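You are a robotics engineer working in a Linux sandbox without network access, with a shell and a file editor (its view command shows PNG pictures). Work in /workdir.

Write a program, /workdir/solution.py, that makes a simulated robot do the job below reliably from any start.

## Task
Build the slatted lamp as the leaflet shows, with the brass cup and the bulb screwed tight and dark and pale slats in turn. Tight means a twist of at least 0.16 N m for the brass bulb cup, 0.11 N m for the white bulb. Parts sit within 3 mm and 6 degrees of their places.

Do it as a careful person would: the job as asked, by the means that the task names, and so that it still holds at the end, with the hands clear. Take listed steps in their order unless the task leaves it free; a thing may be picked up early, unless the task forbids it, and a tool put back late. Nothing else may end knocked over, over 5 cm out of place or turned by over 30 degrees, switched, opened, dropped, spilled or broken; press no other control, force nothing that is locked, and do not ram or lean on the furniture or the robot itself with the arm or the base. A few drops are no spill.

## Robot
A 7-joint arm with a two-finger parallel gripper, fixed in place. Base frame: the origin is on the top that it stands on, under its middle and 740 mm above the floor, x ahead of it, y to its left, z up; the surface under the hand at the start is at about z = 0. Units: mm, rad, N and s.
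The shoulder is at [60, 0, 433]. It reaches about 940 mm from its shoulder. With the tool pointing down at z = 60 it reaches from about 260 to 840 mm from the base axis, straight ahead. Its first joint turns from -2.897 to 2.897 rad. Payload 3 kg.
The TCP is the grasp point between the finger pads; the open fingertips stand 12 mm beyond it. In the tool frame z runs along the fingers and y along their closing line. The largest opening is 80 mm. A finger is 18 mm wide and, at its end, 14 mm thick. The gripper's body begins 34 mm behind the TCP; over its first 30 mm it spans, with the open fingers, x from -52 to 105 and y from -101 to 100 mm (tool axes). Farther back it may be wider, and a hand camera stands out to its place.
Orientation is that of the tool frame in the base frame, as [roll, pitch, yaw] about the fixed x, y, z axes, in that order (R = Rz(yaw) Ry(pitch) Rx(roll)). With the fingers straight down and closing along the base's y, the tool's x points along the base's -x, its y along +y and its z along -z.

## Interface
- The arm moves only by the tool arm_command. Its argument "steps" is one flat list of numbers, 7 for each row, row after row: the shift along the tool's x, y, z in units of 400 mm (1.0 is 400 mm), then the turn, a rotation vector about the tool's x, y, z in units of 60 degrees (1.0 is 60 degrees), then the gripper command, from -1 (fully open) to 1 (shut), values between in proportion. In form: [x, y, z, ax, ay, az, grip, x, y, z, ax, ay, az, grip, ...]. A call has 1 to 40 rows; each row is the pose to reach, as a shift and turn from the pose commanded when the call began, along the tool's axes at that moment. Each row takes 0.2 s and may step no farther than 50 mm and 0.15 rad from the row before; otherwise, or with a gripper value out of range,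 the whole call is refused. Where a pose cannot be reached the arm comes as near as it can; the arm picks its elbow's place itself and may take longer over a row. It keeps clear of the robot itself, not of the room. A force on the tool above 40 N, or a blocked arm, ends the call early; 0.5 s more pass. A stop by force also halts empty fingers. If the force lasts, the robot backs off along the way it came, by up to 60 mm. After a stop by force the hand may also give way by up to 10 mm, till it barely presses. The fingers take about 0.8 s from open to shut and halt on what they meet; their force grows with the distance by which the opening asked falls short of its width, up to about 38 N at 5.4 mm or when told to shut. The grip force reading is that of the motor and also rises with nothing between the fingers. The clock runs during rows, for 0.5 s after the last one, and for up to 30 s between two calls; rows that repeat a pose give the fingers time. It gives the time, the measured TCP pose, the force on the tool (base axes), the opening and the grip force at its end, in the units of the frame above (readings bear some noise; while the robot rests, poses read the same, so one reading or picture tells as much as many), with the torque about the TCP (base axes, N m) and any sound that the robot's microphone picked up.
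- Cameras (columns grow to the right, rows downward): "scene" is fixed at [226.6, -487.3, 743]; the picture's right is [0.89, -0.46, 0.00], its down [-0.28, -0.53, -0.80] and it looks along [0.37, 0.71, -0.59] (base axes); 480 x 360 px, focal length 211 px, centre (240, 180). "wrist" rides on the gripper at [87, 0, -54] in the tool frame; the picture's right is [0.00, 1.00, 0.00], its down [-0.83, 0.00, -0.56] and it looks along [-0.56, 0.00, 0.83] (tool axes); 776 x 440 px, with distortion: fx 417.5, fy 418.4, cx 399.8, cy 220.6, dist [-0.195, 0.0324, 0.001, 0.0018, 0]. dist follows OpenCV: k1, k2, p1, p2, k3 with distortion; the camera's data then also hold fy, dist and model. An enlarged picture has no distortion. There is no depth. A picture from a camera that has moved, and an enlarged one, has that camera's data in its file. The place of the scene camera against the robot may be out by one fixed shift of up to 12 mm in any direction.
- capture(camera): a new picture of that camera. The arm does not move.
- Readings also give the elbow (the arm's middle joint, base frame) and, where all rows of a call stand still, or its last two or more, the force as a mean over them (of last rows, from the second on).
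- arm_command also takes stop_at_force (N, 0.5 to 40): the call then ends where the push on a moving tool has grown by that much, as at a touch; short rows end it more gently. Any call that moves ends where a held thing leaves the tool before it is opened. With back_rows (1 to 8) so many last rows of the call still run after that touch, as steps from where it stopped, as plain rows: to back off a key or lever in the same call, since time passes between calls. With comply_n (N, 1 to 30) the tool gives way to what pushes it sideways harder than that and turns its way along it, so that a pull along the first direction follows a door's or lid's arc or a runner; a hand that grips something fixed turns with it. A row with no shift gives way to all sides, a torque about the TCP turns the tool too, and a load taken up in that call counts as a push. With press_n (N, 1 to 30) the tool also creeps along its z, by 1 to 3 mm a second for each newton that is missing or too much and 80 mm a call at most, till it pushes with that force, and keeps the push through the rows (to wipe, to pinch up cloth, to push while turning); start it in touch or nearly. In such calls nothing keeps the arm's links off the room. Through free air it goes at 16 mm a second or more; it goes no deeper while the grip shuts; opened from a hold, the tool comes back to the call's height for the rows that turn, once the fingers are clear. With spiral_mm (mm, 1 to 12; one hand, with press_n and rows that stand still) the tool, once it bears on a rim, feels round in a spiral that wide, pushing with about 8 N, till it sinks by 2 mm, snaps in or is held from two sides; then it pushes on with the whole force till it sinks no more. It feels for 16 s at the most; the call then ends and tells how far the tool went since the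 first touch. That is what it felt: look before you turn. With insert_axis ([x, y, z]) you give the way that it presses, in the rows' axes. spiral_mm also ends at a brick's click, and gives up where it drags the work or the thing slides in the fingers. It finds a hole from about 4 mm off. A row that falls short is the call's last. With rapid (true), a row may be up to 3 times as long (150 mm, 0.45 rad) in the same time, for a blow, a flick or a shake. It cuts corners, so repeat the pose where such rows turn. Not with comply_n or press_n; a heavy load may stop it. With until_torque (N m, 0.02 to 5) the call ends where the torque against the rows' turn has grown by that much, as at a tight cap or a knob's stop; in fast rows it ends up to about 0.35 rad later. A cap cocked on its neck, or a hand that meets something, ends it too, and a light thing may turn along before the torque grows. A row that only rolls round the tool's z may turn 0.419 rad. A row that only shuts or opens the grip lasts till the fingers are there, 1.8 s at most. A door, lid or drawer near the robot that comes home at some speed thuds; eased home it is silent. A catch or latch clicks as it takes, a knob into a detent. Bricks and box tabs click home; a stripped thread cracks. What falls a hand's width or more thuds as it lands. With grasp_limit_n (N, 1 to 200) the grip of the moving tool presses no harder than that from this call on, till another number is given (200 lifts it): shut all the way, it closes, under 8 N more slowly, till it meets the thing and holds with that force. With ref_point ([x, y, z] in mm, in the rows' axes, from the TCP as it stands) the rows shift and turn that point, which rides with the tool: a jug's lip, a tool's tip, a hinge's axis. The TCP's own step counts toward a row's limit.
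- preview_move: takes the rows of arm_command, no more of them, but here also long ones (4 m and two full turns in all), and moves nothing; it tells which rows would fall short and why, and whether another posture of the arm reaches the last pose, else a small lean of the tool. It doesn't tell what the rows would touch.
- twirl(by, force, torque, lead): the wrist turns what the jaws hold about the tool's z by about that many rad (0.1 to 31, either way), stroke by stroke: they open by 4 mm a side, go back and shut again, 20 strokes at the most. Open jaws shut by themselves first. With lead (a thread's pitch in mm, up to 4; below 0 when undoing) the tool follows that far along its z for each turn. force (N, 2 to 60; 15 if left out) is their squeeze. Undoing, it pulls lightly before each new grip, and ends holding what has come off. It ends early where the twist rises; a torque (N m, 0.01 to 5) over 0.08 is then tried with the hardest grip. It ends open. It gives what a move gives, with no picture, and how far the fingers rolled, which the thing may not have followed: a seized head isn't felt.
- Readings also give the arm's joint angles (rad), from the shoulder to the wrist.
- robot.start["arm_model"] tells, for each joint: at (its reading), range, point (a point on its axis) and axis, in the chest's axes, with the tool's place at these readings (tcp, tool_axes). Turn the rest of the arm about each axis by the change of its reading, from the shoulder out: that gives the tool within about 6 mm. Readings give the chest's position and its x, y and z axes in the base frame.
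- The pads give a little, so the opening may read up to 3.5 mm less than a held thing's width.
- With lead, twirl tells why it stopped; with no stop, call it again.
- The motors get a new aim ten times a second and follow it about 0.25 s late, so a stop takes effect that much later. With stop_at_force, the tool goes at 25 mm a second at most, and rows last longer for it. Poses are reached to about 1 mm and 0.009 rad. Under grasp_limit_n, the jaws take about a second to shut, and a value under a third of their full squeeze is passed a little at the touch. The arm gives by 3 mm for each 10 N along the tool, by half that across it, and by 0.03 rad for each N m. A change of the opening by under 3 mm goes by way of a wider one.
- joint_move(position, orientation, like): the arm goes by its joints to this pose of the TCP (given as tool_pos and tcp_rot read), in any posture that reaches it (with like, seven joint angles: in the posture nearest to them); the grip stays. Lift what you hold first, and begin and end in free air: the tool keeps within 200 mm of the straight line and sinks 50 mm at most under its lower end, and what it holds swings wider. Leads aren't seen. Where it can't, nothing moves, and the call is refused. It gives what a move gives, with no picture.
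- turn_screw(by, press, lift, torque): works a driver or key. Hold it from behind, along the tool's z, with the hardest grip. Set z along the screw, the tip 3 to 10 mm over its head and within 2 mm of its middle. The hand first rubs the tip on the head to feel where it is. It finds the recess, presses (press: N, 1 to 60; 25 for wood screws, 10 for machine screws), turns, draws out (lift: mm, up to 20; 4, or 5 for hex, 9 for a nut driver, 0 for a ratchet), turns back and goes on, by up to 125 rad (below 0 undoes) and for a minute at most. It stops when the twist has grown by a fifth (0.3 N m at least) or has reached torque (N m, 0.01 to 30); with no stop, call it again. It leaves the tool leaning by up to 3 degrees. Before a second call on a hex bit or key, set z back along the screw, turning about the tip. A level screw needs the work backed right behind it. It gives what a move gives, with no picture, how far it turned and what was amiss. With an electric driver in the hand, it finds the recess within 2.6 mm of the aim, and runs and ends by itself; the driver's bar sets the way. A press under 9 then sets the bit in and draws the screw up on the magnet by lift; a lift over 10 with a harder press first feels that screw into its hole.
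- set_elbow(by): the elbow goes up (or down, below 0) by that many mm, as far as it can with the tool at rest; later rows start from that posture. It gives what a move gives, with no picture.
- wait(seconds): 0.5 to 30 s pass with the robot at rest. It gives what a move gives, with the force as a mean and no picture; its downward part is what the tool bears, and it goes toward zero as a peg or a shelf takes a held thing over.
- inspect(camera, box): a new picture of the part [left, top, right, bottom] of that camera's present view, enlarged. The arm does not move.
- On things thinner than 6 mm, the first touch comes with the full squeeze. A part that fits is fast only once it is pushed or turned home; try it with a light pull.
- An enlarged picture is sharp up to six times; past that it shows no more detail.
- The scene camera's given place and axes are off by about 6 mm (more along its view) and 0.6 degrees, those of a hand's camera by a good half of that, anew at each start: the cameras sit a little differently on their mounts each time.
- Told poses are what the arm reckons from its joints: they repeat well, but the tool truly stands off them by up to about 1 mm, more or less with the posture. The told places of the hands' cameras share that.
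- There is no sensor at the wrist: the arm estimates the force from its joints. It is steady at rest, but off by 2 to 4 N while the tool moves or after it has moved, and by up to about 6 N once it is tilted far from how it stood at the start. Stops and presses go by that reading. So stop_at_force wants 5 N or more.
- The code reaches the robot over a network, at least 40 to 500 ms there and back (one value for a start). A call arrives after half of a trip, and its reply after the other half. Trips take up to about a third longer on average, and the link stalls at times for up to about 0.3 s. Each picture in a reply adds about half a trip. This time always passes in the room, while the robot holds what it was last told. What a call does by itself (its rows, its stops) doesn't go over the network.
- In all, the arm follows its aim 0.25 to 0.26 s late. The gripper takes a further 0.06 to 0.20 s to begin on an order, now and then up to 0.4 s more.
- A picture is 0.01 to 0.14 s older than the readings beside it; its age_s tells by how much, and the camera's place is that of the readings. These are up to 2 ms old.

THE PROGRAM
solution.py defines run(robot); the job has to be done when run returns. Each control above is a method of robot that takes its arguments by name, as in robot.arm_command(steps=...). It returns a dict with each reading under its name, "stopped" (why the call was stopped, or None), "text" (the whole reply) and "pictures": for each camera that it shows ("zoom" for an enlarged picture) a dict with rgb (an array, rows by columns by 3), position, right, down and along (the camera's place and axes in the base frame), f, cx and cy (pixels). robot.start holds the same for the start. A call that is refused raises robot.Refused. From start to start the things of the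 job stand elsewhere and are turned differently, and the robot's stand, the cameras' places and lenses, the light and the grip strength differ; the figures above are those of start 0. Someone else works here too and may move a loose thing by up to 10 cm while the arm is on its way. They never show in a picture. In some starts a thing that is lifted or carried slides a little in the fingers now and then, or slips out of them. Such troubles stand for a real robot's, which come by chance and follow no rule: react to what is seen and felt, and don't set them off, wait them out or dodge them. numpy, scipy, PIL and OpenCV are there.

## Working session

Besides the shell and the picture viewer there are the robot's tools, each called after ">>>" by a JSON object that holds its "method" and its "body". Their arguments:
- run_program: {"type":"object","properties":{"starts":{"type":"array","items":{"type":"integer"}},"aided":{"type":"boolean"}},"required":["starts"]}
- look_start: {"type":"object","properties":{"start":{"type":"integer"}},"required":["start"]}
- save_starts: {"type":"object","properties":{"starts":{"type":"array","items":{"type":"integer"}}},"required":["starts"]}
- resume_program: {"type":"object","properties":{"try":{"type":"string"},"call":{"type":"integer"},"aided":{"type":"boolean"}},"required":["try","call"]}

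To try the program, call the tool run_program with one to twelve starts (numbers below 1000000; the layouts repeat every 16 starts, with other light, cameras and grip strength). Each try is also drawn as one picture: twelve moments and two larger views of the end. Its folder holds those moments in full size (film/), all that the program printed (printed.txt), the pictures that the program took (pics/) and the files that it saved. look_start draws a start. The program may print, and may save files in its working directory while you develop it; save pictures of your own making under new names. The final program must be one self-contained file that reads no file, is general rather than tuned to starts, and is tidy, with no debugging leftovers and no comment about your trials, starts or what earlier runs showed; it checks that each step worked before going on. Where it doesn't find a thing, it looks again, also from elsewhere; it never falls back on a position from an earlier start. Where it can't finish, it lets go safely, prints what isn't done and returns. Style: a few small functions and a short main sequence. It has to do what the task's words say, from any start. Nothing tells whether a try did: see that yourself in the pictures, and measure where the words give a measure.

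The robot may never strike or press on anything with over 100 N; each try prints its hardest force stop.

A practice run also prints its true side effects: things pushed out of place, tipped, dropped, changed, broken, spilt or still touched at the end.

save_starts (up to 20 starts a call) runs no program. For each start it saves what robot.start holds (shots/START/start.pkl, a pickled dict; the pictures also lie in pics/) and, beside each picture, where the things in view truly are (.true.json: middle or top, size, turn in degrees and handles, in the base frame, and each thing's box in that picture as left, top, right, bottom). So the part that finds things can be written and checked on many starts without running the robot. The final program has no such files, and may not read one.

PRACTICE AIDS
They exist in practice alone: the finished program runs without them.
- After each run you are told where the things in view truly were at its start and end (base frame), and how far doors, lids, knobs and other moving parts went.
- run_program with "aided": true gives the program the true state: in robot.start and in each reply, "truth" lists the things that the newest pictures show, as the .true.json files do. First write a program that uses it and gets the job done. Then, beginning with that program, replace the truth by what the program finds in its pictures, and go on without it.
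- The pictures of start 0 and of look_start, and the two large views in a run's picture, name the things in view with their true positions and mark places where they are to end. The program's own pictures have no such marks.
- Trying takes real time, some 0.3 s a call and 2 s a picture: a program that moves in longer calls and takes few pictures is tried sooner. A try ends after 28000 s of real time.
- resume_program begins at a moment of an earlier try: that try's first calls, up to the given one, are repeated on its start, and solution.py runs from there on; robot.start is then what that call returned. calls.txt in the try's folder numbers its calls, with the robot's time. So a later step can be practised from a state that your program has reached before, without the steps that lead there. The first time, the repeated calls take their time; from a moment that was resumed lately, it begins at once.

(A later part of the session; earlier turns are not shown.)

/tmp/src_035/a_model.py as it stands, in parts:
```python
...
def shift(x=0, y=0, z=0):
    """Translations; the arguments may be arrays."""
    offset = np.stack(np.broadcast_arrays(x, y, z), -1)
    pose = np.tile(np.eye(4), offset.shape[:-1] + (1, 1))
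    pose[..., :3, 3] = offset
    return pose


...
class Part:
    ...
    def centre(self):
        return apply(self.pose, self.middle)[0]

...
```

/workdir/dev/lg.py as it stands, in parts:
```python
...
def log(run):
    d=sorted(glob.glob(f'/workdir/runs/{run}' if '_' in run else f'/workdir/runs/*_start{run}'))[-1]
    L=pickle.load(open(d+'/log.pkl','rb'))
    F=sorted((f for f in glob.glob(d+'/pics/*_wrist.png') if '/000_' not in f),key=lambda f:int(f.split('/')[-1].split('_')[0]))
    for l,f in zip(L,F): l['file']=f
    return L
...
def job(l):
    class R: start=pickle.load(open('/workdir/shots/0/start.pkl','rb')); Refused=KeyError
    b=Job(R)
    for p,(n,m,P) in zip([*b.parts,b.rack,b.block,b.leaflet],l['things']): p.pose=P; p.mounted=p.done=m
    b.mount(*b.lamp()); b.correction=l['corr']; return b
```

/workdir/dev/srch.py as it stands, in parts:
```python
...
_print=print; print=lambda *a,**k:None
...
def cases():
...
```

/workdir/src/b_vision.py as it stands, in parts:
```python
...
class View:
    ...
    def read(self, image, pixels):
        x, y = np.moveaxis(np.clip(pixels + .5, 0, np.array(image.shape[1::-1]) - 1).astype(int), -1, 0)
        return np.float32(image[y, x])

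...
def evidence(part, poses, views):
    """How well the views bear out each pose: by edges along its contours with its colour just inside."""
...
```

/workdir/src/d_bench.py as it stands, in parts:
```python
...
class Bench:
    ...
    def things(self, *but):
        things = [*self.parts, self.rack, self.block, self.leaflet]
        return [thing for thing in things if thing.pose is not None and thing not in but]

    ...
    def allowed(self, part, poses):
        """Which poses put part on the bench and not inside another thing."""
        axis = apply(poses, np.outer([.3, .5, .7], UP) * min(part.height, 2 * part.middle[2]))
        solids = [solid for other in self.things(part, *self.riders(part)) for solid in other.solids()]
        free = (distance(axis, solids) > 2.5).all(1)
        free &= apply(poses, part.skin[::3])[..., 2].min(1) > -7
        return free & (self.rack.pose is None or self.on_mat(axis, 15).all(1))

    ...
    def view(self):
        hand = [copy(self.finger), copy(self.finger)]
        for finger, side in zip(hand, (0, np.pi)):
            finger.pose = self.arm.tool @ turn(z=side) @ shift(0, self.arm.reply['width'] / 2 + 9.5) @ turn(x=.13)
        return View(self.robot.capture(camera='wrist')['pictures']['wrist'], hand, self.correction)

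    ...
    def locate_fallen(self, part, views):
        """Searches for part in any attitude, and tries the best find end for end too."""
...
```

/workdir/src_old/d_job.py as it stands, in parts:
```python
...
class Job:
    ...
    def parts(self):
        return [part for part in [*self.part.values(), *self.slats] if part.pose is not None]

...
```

View /workdir/dev/a.png

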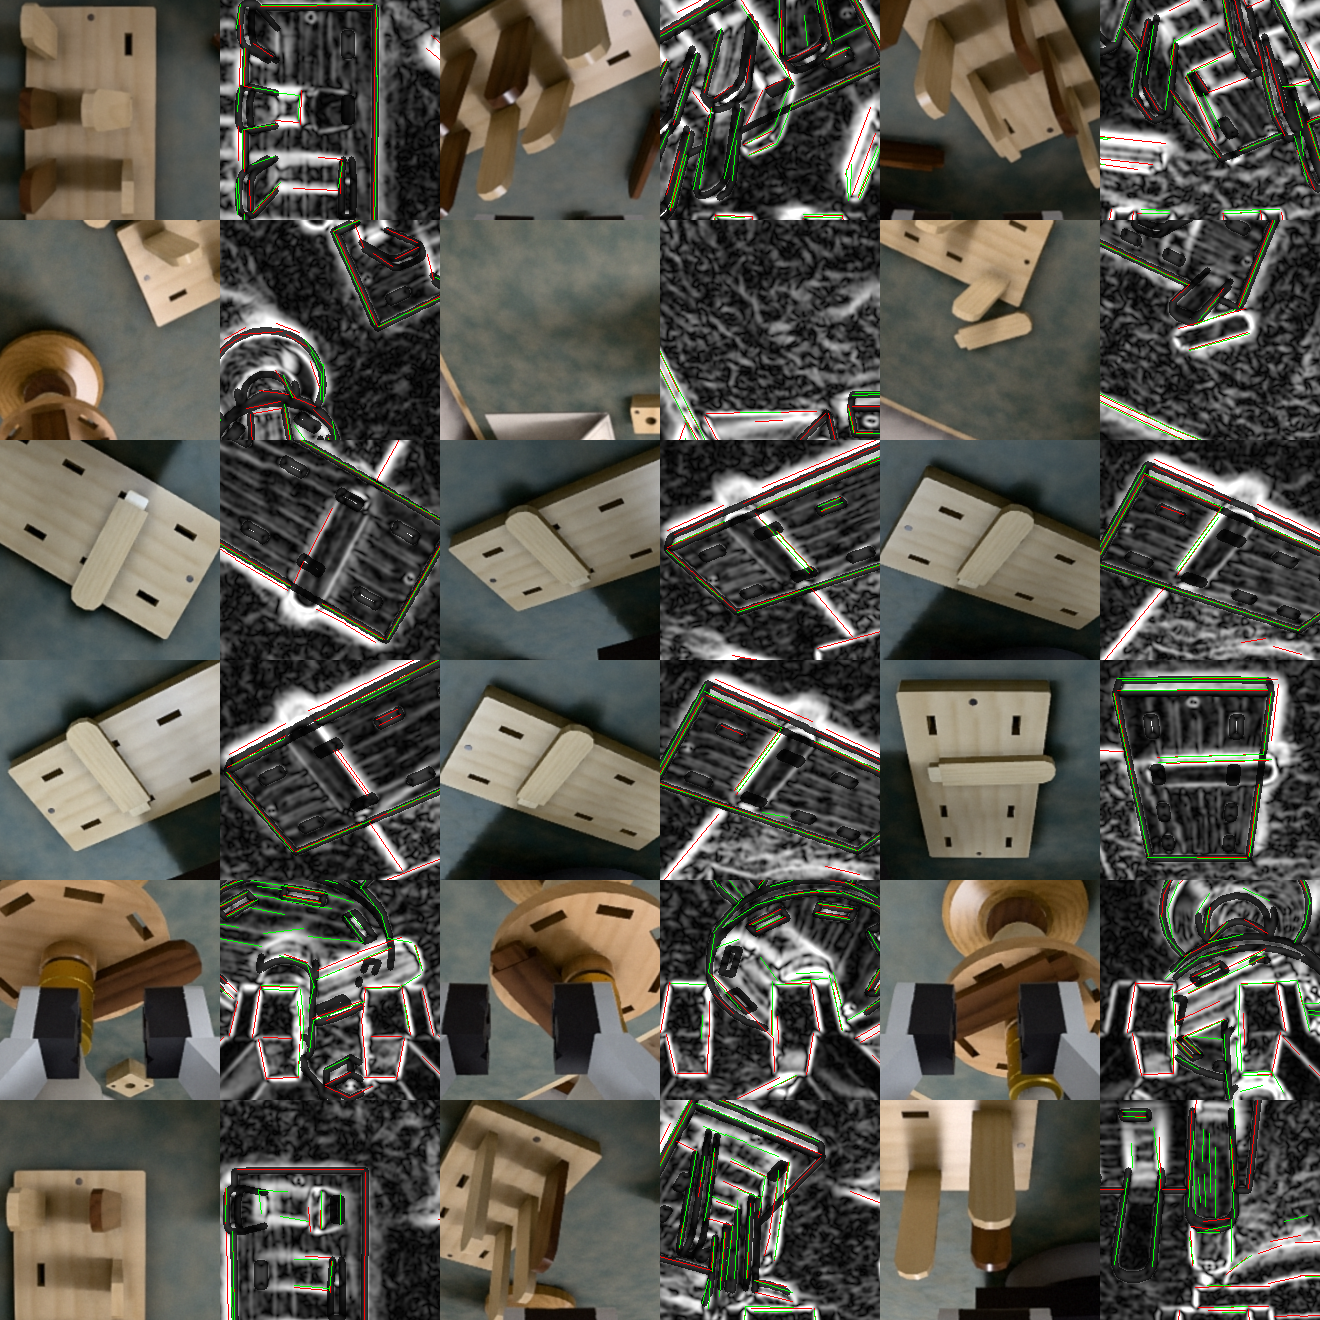

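```bash
cd /workdir && cat > dev/t3.py <<'E'
__name__='x'; exec(open('/workdir/dev/srch.py').read())
TRUE={'035_start234':log('035_start234')[-1]}
_fit=fit
for tag,ls,k in cases():
    if tag not in sys.argv[1:]: continue
    b=job(ls[0]); p=b.parts[k]; old=p.pose; p.pose=shift(*p.centre[:2]); V=[view(l) for l in ls]
    T=[t for l in ls for t in l['truth'] if t['name']==p.name and t['tilt']>=4][0]; c=np.array(T['centre'])
    def fit(parts,views,others,spread,frame=None):
        a=parts[0].centre; e=evidence(parts[0],parts[0].pose[None],views)[0]; r=_fit(parts,views,others,spread,frame); q=parts[0]
        _print('  fit from',a-c,'ev',round(e,3),'to',q.centre-c,'axis',q.pose[:3,2],'rollz',round(q.pose[2,1],2),'match',round(r[0],2),'ev',round(evidence(q,q.pose[None],views)[0],3),b.allowed(q,q.pose[None])); return r
    _print(tag,c,T['tilt']); b.locate_fallen(p,V)
    if tag[:12] in TRUE:
        q=copy(p); q.pose=job(TRUE[tag[:12]]).parts[k].pose; _print(' true:'); fit([q],V,b.things(p),(1,1,1,.01,.01,.01))
E
OMP_NUM_THREADS=1 python3 dev/t3.py 035_start234:89 035_start234:103 035_start234:93 031_start222:64 031_start208:68
```

```text
035_start234:89 [255. 209.  20.] 90
  fit from [0.96 0.23 0.58] ev 0.335 to [ 0.27 -0.41 -0.61] axis [ 1.    0.05 -0.  ] rollz -1.0 match 0.92 ev 0.324 [False]
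  fit from [ 0.27 -0.41 -0.61] ev 0.324 to [ 0.25 -0.43 -0.64] axis [ 1.    0.05 -0.  ] rollz -1.0 match 0.91 ev 0.322 [False]
  fit from [-0.57 -0.66  2.19] ev 0.283 to [ 1.   -0.5  -0.86] axis [-1.   -0.05 -0.  ] rollz 1.0 match 0.67 ev 0.271 [False]
  fit from [ 1.   -0.5  -0.86] ev 0.271 to [ 1.03 -0.47 -0.86] axis [-1.   -0.05  0.  ] rollz 1.0 match 0.68 ev 0.269 [False]
  fit from [1.13 0.62 4.2 ] ev 0.283 to [ 0.28 -0.46 -0.7 ] axis [ 1.    0.05 -0.  ] rollz 1.0 match 0.92 ev 0.296 [False]
  fit from [ 0.28 -0.46 -0.7 ] ev 0.296 to [ 0.26 -0.42 -0.65] axis [ 1.    0.05 -0.  ] rollz 1.0 match 0.91 ev 0.296 [False]
 true:
  fit from [ 0.48 -0.19 -0.19] ev 0.337 to [ 0.25 -0.42 -0.65] axis [ 1.    0.05 -0.  ] rollz -1.0 match 0.91 ev 0.322 [False]
035_start234:93 [255. 209.  20.] 90
  fit from [293.56 164.26  27.94] ev 0.29 to [292.69 167.51  26.44] axis [-0.   -1.   -0.01] rollz 0.86 match 0.5 ev 0.278 [ True]
  fit from [292.69 167.51  26.44] ev 0.278 to [292.67 168.43  26.35] axis [-0.01 -1.    0.  ] rollz 0.87 match 0.51 ev 0.276 [ True]
  fit from [292.85 174.23  27.94] ev 0.289 to [293.4  173.66  25.15] axis [-0.02 -1.    0.03] rollz 0.86 match 0.51 ev 0.275 [ True]
  fit from [293.4  173.66  25.15] ev 0.275 to [293.54 173.15  24.91] axis [-0.02 -1.    0.04] rollz 0.87 match 0.51 ev 0.274 [ True]
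  fit from [294.33 203.39  24.6 ] ev 0.288 to [294.29 206.3   23.44] axis [-0.   -1.    0.01] rollz 0.85 match 0.52 ev 0.268 [ True]
  fit from [294.29 206.3   23.44] ev 0.268 to [294.31 206.49  23.51] axis [-0.02 -1.    0.04] rollz 0.85 match 0.51 ev 0.27 [ True]
 true:
  fit from [ 0.48 -0.19 -0.19] ev 0.311 to [ 0.46 -0.35 -0.04] axis [ 1.    0.05 -0.  ] rollz -1.0 match 0.92 ev 0.31 [False]
035_start234:103 [255. 209.  20.] 90
  fit from [ 1.08 -0.1   0.78] ev 0.343 to [ 0.21 -0.28 -0.52] axis [ 1.    0.05 -0.  ] rollz -1.0 match 0.95 ev 0.336 [False]
  fit from [ 0.21 -0.28 -0.52] ev 0.336 to [ 0.18 -0.29 -0.54] axis [ 1.    0.05 -0.  ] rollz -1.0 match 0.94 ev 0.336 [False]
  fit from [ 2.08 -0.06  0.78] ev 0.302 to [ 1.08 -0.24 -0.57] axis [-1.   -0.05  0.  ] rollz 1.0 match 0.7 ev 0.306 [False]
  fit from [ 1.08 -0.24 -0.57] ev 0.306 to [ 0.99 -0.27 -0.58] axis [-1.   -0.05  0.  ] rollz 1.0 match 0.69 ev 0.305 [False]
  fit from [11.07  0.35  0.84] ev 0.293 to [ 0.25 -0.26 -0.52] axis [ 1.    0.05 -0.  ] rollz -1.0 match 0.94 ev 0.339 [False]
  fit from [ 0.25 -0.26 -0.52] ev 0.339 to [ 0.18 -0.28 -0.53] axis [ 1.    0.05 -0.  ] rollz -1.0 match 0.94 ev 0.336 [False]
 true:
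  fit from [ 0.48 -0.19 -0.19] ev 0.341 to [ 0.24 -0.28 -0.52] axis [ 1.    0.05 -0.  ] rollz -1.0 match 0.94 ev 0.339 [False]
031_start208:68 [357. 297. 165.] 90
  fit from [ 10.19  29.93 -31.33] ev 0.19 to [ 13.49  30.32 -31.28] axis [ 0.04 -0.88  0.47] rollz 0.88 match 0.27 ev 0.117 [ True]
  fit from [ 13.49  30.32 -31.28] ev 0.117 to [ 13.44  30.26 -32.69] axis [ 0.05 -0.89  0.44] rollz 0.89 match 0.25 ev 0.129 [ True]
  fit from [  9.99  31.37 -38.78] ev 0.183 to [ 10.07  32.99 -39.  ] axis [ 0.11 -0.86  0.49] rollz 0.78 match 0.26 ev 0.158 [ True]
  fit from [ 10.07  32.99 -39.  ] ev 0.158 to [  9.78  33.28 -39.38] axis [ 0.11 -0.88  0.46] rollz 0.8 match 0.24 ev 0.156 [ True]
  fit from [ 10.01  38.23 -37.24] ev 0.179 to [ 12.08  35.51 -35.78] axis [ 0.12 -0.82  0.56] rollz 0.67 match 0.3 ev 0.141 [ True]
  fit from [ 12.08  35.51 -35.78] ev 0.141 to [ 11.74  35.45 -35.42] axis [ 0.15 -0.82  0.55] rollz 0.67 match 0.24 ev 0.133 [ True]
031_start222:64 [ 131. -262.   62.] 8
  fit from [195.43 264.51  45.28] ev 0.276 to [196.13 265.49  44.38] axis [-0.45 -0.83  0.34] rollz -0.55 match 0.45 ev 0.254 [ True]
  fit from [196.13 265.49  44.38] ev 0.254 to [196.22 266.01  44.27] axis [-0.46 -0.82  0.34] rollz -0.54 match 0.43 ev 0.276 [ True]
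  fit from [199.9  272.88  42.13] ev 0.274 to [199.79 272.78  41.4 ] axis [-0.47 -0.81  0.34] rollz -0.54 match 0.45 ev 0.275 [ True]
  fit from [199.79 272.78  41.4 ] ev 0.275 to [199.69 272.99  41.39] axis [-0.47 -0.81  0.34] rollz -0.54 match 0.44 ev 0.276 [ True]
  fit from [190.95 256.14  48.43] ev 0.271 to [190.77 256.44  48.19] axis [-0.48 -0.81  0.34] rollz -0.52 match 0.4 ev 0.253 [ True]
  fit from [190.77 256.44  48.19] ev 0.253 to [192.02 256.92  47.72] axis [-0.47 -0.82  0.33] rollz -0.53 match 0.42 ev 0.276 [ True]
```

```bash
cd /workdir; wc -l src/*.py; cat /tmp/mc_a.txt | tail -30; ps aux | grep python | head; cat src/a_model.py
```

```text
  283 src/a_model.py
  327 src/b_vision.py
  157 src/c_arm.py
  276 src/d_bench.py
  409 src/e_job.py
 1452 total
ok   116 L 3 red disc lie [222. 117.  25.] r 200 60s di! di! R di[r193 t32 w50] di[r555 t32 w50]
ok   118 L 6 maple slat flat [518.  44.   4.] r 460 21s m! m! R m[r509 t0 w40] m[r684 t32 w30] ->413 m
ok   120 L 5 maple slat flat [ 225. -305.   21.] r 347 21s m! m! R m[r403 t0 w40] m[r644 t32 w30] ->229 m
FAIL 122 L 13 maple slat flat [ 131. -374.    4.] r 381 5s m! m! <the maple slat is out of reach>
ok   124 L 14 maple slat flat [ 336. -255.   21.] r 376 21s m! m! R m[r417 t16 w30] m[r614 t32 w30] ->215 m
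ok   126 L 4 walnut cone up [203. 320.  14.] r 351 5s co
ok   128 L 11 walnut slat flat [ 270. -274.    4.] r 346 13s w! w! R w[r307 t0 w40] w[r463 t32 w30]
ok   130 L 11 white bulb lie [679.  33.  21.] r 620 3s bu[r614 t48 w44]
ok   132 L 13 red disc lie [ 360. -158.   25.] r 339 4s di[r344 t32 w50]
ok   134 L 12 maple slat flat [709. 334.  21.] r 730 18s m! m! R m[r673 t0 w40] m[r508 t32 w30] ->338 m
ok   136 L 15 maple ball lie [527. -15.  24.] r 467 67s ba! ba! R ba ba[r442 t32 w49]
ok   138 L 10 walnut slat flat [307. 319.   4.] r 404 14s w! w! R w[r434 t0 w40] w[r499 t32 w30]
ok   140 L 10 walnut slat flat [176. 351.   4.] r 369 6s w[r326 t32 w30] ->189 w
ok   142 L 0 walnut cone over [719. 423.  14.] r 783 40s co! co! R co[r783 t32 w60] co[r575 t32 w56]
ok   144 L 5 maple slat edge [ 263. -340.   32.] r 396 21s m m! m! R m[r410 t16 w10] m[r656 t32 w30] ->347 m
ok   146 L 14 maple slat flat [ 143. -312.   21.] r 323 20s m! m! R m[r381 t0 w40] m[r481 t40 w30] ->358 m
ok   148 L 1 walnut slat edge [282.  99.  32.] r 243 13s w! w! R w w[r466 t32 w30]
ok   150 L 8 walnut cone up [700.  83.  14.] r 646 5s co
ok   152 L 10 cherry spool lie [205. 487.  20.] r 508 64s sp! sp! R sp sp[r479 t32 w40]
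FAIL 154 L 4 walnut slat flat [669. 538.   4.] r 813 10s w! w! m[r679 t8 w8] ->193 w! w! <the walnut slat is out of reach>
FAIL 156 L 15 red disc lie [ 880. -365.   25.] r 898 18s di! di! <the red disc is out of reach>
ok   158 L 6 maple slat edge [322. 136.  15.] r 295 8s m[r239 t32 w8] ->165 m
ok   160 L 0 walnut slat flat [256.  86.   4.] r 214 14s w! w! R w[r271 t16 w70] w[r424 t32 w30]
agent     8156  0.0  0.0   7696  3288 ?        S    04:45   0:00 timeout 3000 python3 dev/mc.py 0 drop 116:900
agent     8295  0.0  0.0   4320  2636 ?        S    04:53   0:00 grep python
"""Builds the slatted lamp: beads and hub on the rod, cup and bulb screwed tight, slats in turn.

Lengths are in mm, angles in rad, poses are 4 x 4 matrices in the base frame.
"""
from copy import copy
from itertools import permutations

import cv2
import numpy as np
from numpy.linalg import inv, norm
from scipy.linalg import block_diag
from scipy.ndimage import gaussian_filter, gaussian_filter1d, maximum_filter
from scipy.spatial import ConvexHull
from scipy.spatial.transform import Rotation

# ---------------------------------------------------------------- geometry

UP = np.array([0., 0, 1])
DOWN = np.diag([-1., 1, -1, 1])


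def shift(x=0, y=0, z=0):
    """Translations; the arguments may be arrays."""
    offset = np.stack(np.broadcast_arrays(x, y, z), -1)
    pose = np.tile(np.eye(4), offset.shape[:-1] + (1, 1))
    pose[..., :3, 3] = offset
    return pose


def turn(x=0, y=0, z=0):
    """Rotations by a rotation vector; the arguments may be arrays."""
    vector = np.stack(np.broadcast_arrays(x, y, z), -1).astype(float)
    pose = np.tile(np.eye(4), vector.shape[:-1] + (1, 1))
    pose[..., :3, :3] = Rotation.from_rotvec(vector.reshape(-1, 3)).as_matrix().reshape(vector.shape + (3,))
    return pose


def rotvec(pose):
    return Rotation.from_matrix(pose[..., :3, :3]).as_rotvec()


def apply(pose, points):
    return points @ np.swapaxes(pose[..., :3, :3], -1, -2) + pose[..., None, :3, 3]


def tilt(tool):
    """The angle between the fingers and straight down."""
    return np.arccos(np.clip(-tool[..., 2, 2], -1, 1))


def levelled(pose):
    """The pose turned about its y till its z is as near to straight up as it gets."""
    return pose @ turn(y=np.arctan2(pose[..., 2, 0], pose[..., 2, 2]))


def grid(*axes):
    return [values.ravel() for values in np.meshgrid(*axes)]


# ---------------------------------------------------------------- the parts and the bench

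# Things as stacks of convex pieces. A level of a piece is (height, radius) or (height, half length, half width).
PROFILES = {
    'foot': [[(0, 66), (5, 70), (20, 70), (28, 62)], [(28, 35.5), (30.5, 35.5), (34, 33)],
             [(34, 4.8), (185.5, 4.8), (187.6, 3.8)]],
    'cone': [[(0, 26), (1.7, 28), (9.5, 28), (26.3, 16.5), (27, 15)]],
    'ball': [[(0, 12), (6, 20), (15, 24.5), (25, 24.5), (34, 20), (40, 12)]],
    'disc': [[(0, 21.7), (3, 25), (13, 25), (16, 21.7)]],
    'spool': [[(0, 18), (2, 20), (10, 20), (16, 13)], [(16, 13), (22, 20), (30, 20), (32, 18)]],
    'hub': [[(0, 60), (12, 60)], [(12, 16), (23, 16), (24, 15)]],
    'cup': [[(0, 11.7), (3.2, 15), (47, 15)]],
    'bulb': [[(0, 3.1), (4.9, 6.6), (23.5, 7.2)], [(24.2, 10.7), (36.7, 13.1)],
             [(36.7, 13.1), (45.9, 20), (56.9, 22.6), (67.9, 20.1), (77.3, 11.7), (80, .1)]],
    'slat': [[(0, 8.7, 2), (2, 10, 3), (12, 10, 3)], [(12, 15, 4), (104, 15, 4), (112, 11, 4), (115, 4, 4)]],
    'rack': [[(0, 125, 60), (17, 125, 60)]],
    'block': [[(0, 25, 25), (27, 25, 25)]],
    'leaflet': [[(0, 220, 1), (300, 220, 1)]],
    'finger': [[(-40, 12, 15), (13, 11, 8)]],
    'plate': [[(60, 172.5, 170), (100, 172.5, 170)]],
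    'trunk': [[(100, 100, 75), (480, 70, 65)]],
}
BORES = {'cone': 5.9, 'ball': 5.9, 'disc': 5.9, 'spool': 5.9, 'hub': 5.9, 'cup': 7.2}
TENON = 12   # how deep a slat goes into its slot
HUB_SLOTS = turn(z=np.arange(8) * np.pi / 4) @ shift(48) @ turn(z=np.pi / 2)
RACK_SLOTS = shift(np.tile([-90, -30, 30, 90], 2), np.repeat([-35, 35], 4), 5)
MAT = np.array([(-865, -495), (405, 325)])   # two corners of the bench's mat, in the rack's frame
ORDER = ['oak foot', 'walnut cone', 'maple ball', 'red disc', 'cherry spool', 'birch hub', 'brass cup', 'white bulb',
         *['walnut slat'] * 4, *['maple slat'] * 4]
# The height of each part's lower end in the finished lamp.
SEATS = {'foot': 0, 'cone': 34, 'ball': 61, 'disc': 101, 'spool': 117, 'hub': 149, 'cup': 173, 'bulb': 197, 'slat': 149}
# Where each part can be held: its width there, and the heights over its lower end, the best first.
HOLDS = {'foot': (10, 158), 'cone': (56, 12), 'ball': (49, 20, 29), 'disc': (50, 12, 18), 'spool': (40, 18, 34),
         'hub': (32, 24), 'cup': (30, 34, 44, 53), 'bulb': (44, 59), 'slat': (8, 102)}
THREADS = {'cup': (5, 1.5, .16), 'bulb': (8, 2.8, .11)}   # length, pitch, and the least twist that is tight (N m)


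def section(z, x, y=None):
    """The corners of a level, anticlockwise."""
    if y is not None:
        return np.array([(x, y, z), (-x, y, z), (-x, -y, z), (x, -y, z)], float)
    angle = np.arange(48) * np.pi / 24
    return np.column_stack([x * np.cos(angle), x * np.sin(angle), np.full(48, z)])


def edges(sections):
    """The outer edges of a stack of sections in short bits: rows of middle, direction and the two faces' normals."""
    around, along = np.roll(sections, -1, 1) - sections, sections[1:] - sections[:-1]
    faces = np.cross(around[:-1] + around[1:], along)
    faces /= norm(faces, axis=2, keepdims=True)
    rows = np.vstack([np.stack([sections[1:-1], around[1:-1], faces[:-1], faces[1:]], 2),
                      np.stack([sections[:-1], along, faces, np.roll(faces, 1, 1)], 2)]).reshape(-1, 4, 3)
    bits = []
    for start, vector, *normals in rows[np.sum(np.cross(rows[:, 2], rows[:, 3]) * rows[:, 1], 1) < -1e-6]:
        count = int(norm(vector) / 5) + 1
        bits += [(start + vector * (i + .5) / count, vector / count, *normals) for i in range(count)]
    return np.array(bits)


def contours(bits, eyes):
    """Which bits of edge are outlines, and which are creases, for eyes given in the same frame."""
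    middles, _, first, second = bits.transpose(1, 0, 2)
    one, other = (eyes @ normal.T > np.sum(normal * middles, 1) for normal in (first, second))
    return one ^ other, one & other & (np.sum(first * second, 1) < .5)


class Part:
    """A thing on the bench: its shape, and its pose as last seen."""

    def __init__(self, name, pose=None):
        self.name, self.pose, self.seat = name, pose, None   # seat: its pose on the foot, once it is mounted
        self.mounted = self.done = self.lost = False
        self.colour, self.kind = name.split()
        kind = self.kind
        self.pieces = [np.vstack([section(*level) for level in piece]) for piece in PROFILES[kind]]
        self.planes = [np.unique(ConvexHull(piece).equations.round(4), axis=0) for piece in self.pieces]
        self.points = np.vstack(self.pieces)
        self.height = self.points[:, 2].max()
        self.round = len(PROFILES[kind][0][0]) == 2
        self.middle = UP * {'foot': 20, 'hub': 8, 'bulb': 52}.get(kind, self.height / 2)
        self.width, *self.holds = HOLDS.get(kind, (0,))
        levels = list(dict.fromkeys(sum(PROFILES[kind], [])))
        bore = (BORES.get(kind, .01),) * (len(levels[0]) - 1)
        levels = [(0, *bore), *levels, (self.height, *bore)]
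        if kind in BORES:
            levels = [(3, *bore), *levels, (self.height - 3, *bore)]
        self.edges = edges(np.array([section(*level) for level in levels]))
        if kind in ('hub', 'rack'):
            slots = HUB_SLOTS if kind == 'hub' else RACK_SLOTS
            rim = np.array([section(TENON, 12, 5), section(TENON, 10.3, 3.3), section(TENON - 3, 10.3, 3.3)])
            self.edges = np.vstack([self.edges, *(edges(apply(slot, rim)) for slot in slots)])
        self.skin = self.edges[np.linspace(0, len(self.edges) - 1, 150).astype(int), 0]

    @property
    def centre(self):
        return apply(self.pose, self.middle)[0]

    def hides(self, points, eye, margin):
        """Whether the part, grown by the margin, stands between each point and the eye."""
        local, hidden = apply(inv(self.pose), np.vstack([points, eye])), np.zeros(len(points), bool)
        for planes in self.planes:
            outside = local @ planes[:, :3].T + planes[:, 3] - margin
            near, far = outside[:-1], outside[-1]
            cut = near / (near - far + 1e-9)
            enters = np.where(near > 0, np.where(far > 0, 2, cut), 0).max(1)
            hidden |= enters < np.where(far > 0, cut, 1).min(1)
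        return hidden

    def solids(self):
        boxes = [(piece.min(0), piece.max(0)) for piece in self.pieces]
        if not self.round:
            return [(self.pose, low, high, 0) for low, high in boxes]
        return [(self.pose, low * UP, high * UP, high[0]) for low, high in boxes]


STAND = [Part('black plate', shift(-32.5, 40)), Part('white trunk', shift(40))]   # as it blocks the camera's sight
# A solid is (frame, low corner, high corner, radius by which it is widened in the frame's x and y).
ROBOT_SOLIDS = [
    (shift(), (-205, -130, 60), (140, 210, 100), 0),      # the stand's plate
    (shift(-175, 172), (0, 0, 0), (0, 0, 1500), 35),      # its post
    (shift(), (0, 0, 100), (60, 0, 230), 80),             # the arm's foot
    (shift(60), (0, 0, 100), (0, 0, 480), 70),            # its first link
]


def distance(points, solids):
    """From each point to the nearest solid; zero inside."""
    nearest = np.full(points.shape[:-1], 1e3)
    for frame, low, high, radius in solids:
        local = (points - frame[:3, 3]) @ frame[:3, :3]
        out = np.maximum(np.maximum(low - local, local - high), 0)
        side = np.maximum(np.hypot(out[..., 0], out[..., 1]) - radius, 0)
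        nearest = np.minimum(nearest, np.hypot(side, out[..., 2]))
    return nearest


# ---------------------------------------------------------------- the arm and the hand

def spheres(low, high, radius):
    """Rows of (x, y, z, radius) that fill a box."""
    axes = [np.linspace(a + radius, b - radius, int(np.ceil((b - a - 2 * radius) / (1.3 * radius))) + 1)
            for a, b in zip(low, high)]
    return np.stack(np.meshgrid(*axes, [radius]), -1).reshape(-1, 4)


HAND = np.vstack([
    spheres((-23, -103, -116), (23, 103, -35), 12),       # body
    spheres((-54, -22, -87), (-31, 22, -47), 8),          # connector
    spheres((74, -17, -89), (113, 17, -51), 12),          # camera
    spheres((25, -8, -108), (85, 8, -78), 8),             # its stalk
    spheres((-46, -94, -162), (46, 106, -105), 26),       # flange
    spheres((-52, -52, -295), (52, 52, -140), 50),        # last link
])
WRIST = section(-207, 110)[::6]   # where the forearm may end when it is nearly in line with the hand


def fingers(opening):
    finger = np.vstack([spheres((-10, 0, -11), (10, 14, 12), 5), spheres((-10, 8, -24), (10, 21, -9), 6.5),
                        spheres((-11, 13, -38), (11, 26, -19), 6.5)])
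    finger[:, 1] += opening / 2
    return np.vstack([finger, finger * [1, -1, 1, 1]])


def to_polar(tool):
    """A tool pose as azimuth, reach, height, lean (two angles) and roll, all as seen from the shoulder."""
    x, y, z = tool[:3, 3] - [60, 0, 0]
    azimuth = np.arctan2(y, x)
    frame = turn(z=-azimuth) @ tool @ DOWN
    lean = np.cross(UP, frame[:3, 2]) / np.sinc(tilt(tool) / np.pi)
    roll = rotvec(turn(*-lean) @ frame)[2]
    return np.array([azimuth, np.hypot(x, y), z, lean[0], lean[1], (roll + 2.35) % (2 * np.pi) - 2.35])


def from_polar(azimuth, reach, z, side=0, inward=0, roll=0):
    return shift(60) @ turn(z=azimuth) @ shift(reach, 0, z) @ turn(side, inward) @ turn(z=roll) @ DOWN


def route(waypoints, step=42):
    """Poses at most one row apart that swing round the shoulder through the waypoints."""
    polar = [to_polar(pose) for pose in waypoints]
    poses = []
    for a, b in zip(polar, polar[1:]):
        fine = from_polar(*np.linspace(a, b, 21).T)
        moves = inv(fine[:-1]) @ fine[1:]
        rows = 20 * max(norm(moves[:, :3, 3], axis=1).max() / step, norm(rotvec(moves), axis=1).max() / (step / 330))
        poses += list(from_polar(*np.linspace(a, b, int(rows) + 2)[1:].T))
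    return np.array(poses)


class Chain:
    """The arm's kinematics, from the model that the robot gives."""

    def __init__(self, start):
        model, chest = start['arm_model'], np.array(start['chest position'])
        self.rest, self.axes = np.array(model['at']), np.array(model['axis'])
        self.low, self.high = np.array(model['range']).T
        self.points = model['point'] + chest
        self.tool = shift(*model['tcp'] + chest)
        self.tool[:3, :3] = np.transpose(model['tool_axes'])

    def forward(self, angles):
        frame, points, axes = np.tile(np.eye(4), (len(angles), 1, 1)), [], []
        for point, axis, change in zip(self.points, self.axes, (angles - self.rest).T):
            points.append(frame[:, :3, :3] @ point + frame[:, :3, 3])
            axes.append(frame[:, :3, :3] @ axis)
            frame = frame @ shift(*point) @ turn(*np.outer(axis, change)) @ shift(*-point)
        return frame @ self.tool, np.stack(points, 1), np.stack(axes, 1)

    def solve(self, tools):
        """Joint angles with the elbow up, the joints' places, and whether each pose is reached."""
        angles = np.array([(p[0], .3, 0, 2.1, 0, .7, -p[5]) for p in map(to_polar, tools)])
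        # The elbow joint may pass its limit a little: there the robot swings its elbow aside instead.
        low, high = self.low + [.1, .1, .1, .42, .1, .06, .1], self.high + [-.1, -.1, -.1, .075, -.1, -.1, -.1]
        for step in range(40):
            angles = np.clip(angles, low, high)
            now, points, axes = self.forward(angles)
            error = np.hstack([(tools - now)[:, :3, 3] / 300, rotvec(tools @ inv(now))])[..., None]
            jacobian = np.dstack([np.cross(axes, now[:, None, :3, 3] - points) / 300, axes]).transpose(0, 2, 1)
            inverse = jacobian.transpose(0, 2, 1) @ inv(jacobian @ jacobian.transpose(0, 2, 1) + 1e-3 * np.eye(6))
            upright = (angles * [0, 0, -.2, 0, 0, 0, 0])[..., None] * (step < 30)
            change = (inverse @ (error - jacobian @ upright) + upright)[..., 0]
            angles = angles + change / np.maximum(1, np.abs(change).max(1, keepdims=True) / .4)
        return angles, points, norm(error[..., 0], axis=1) < .003
```

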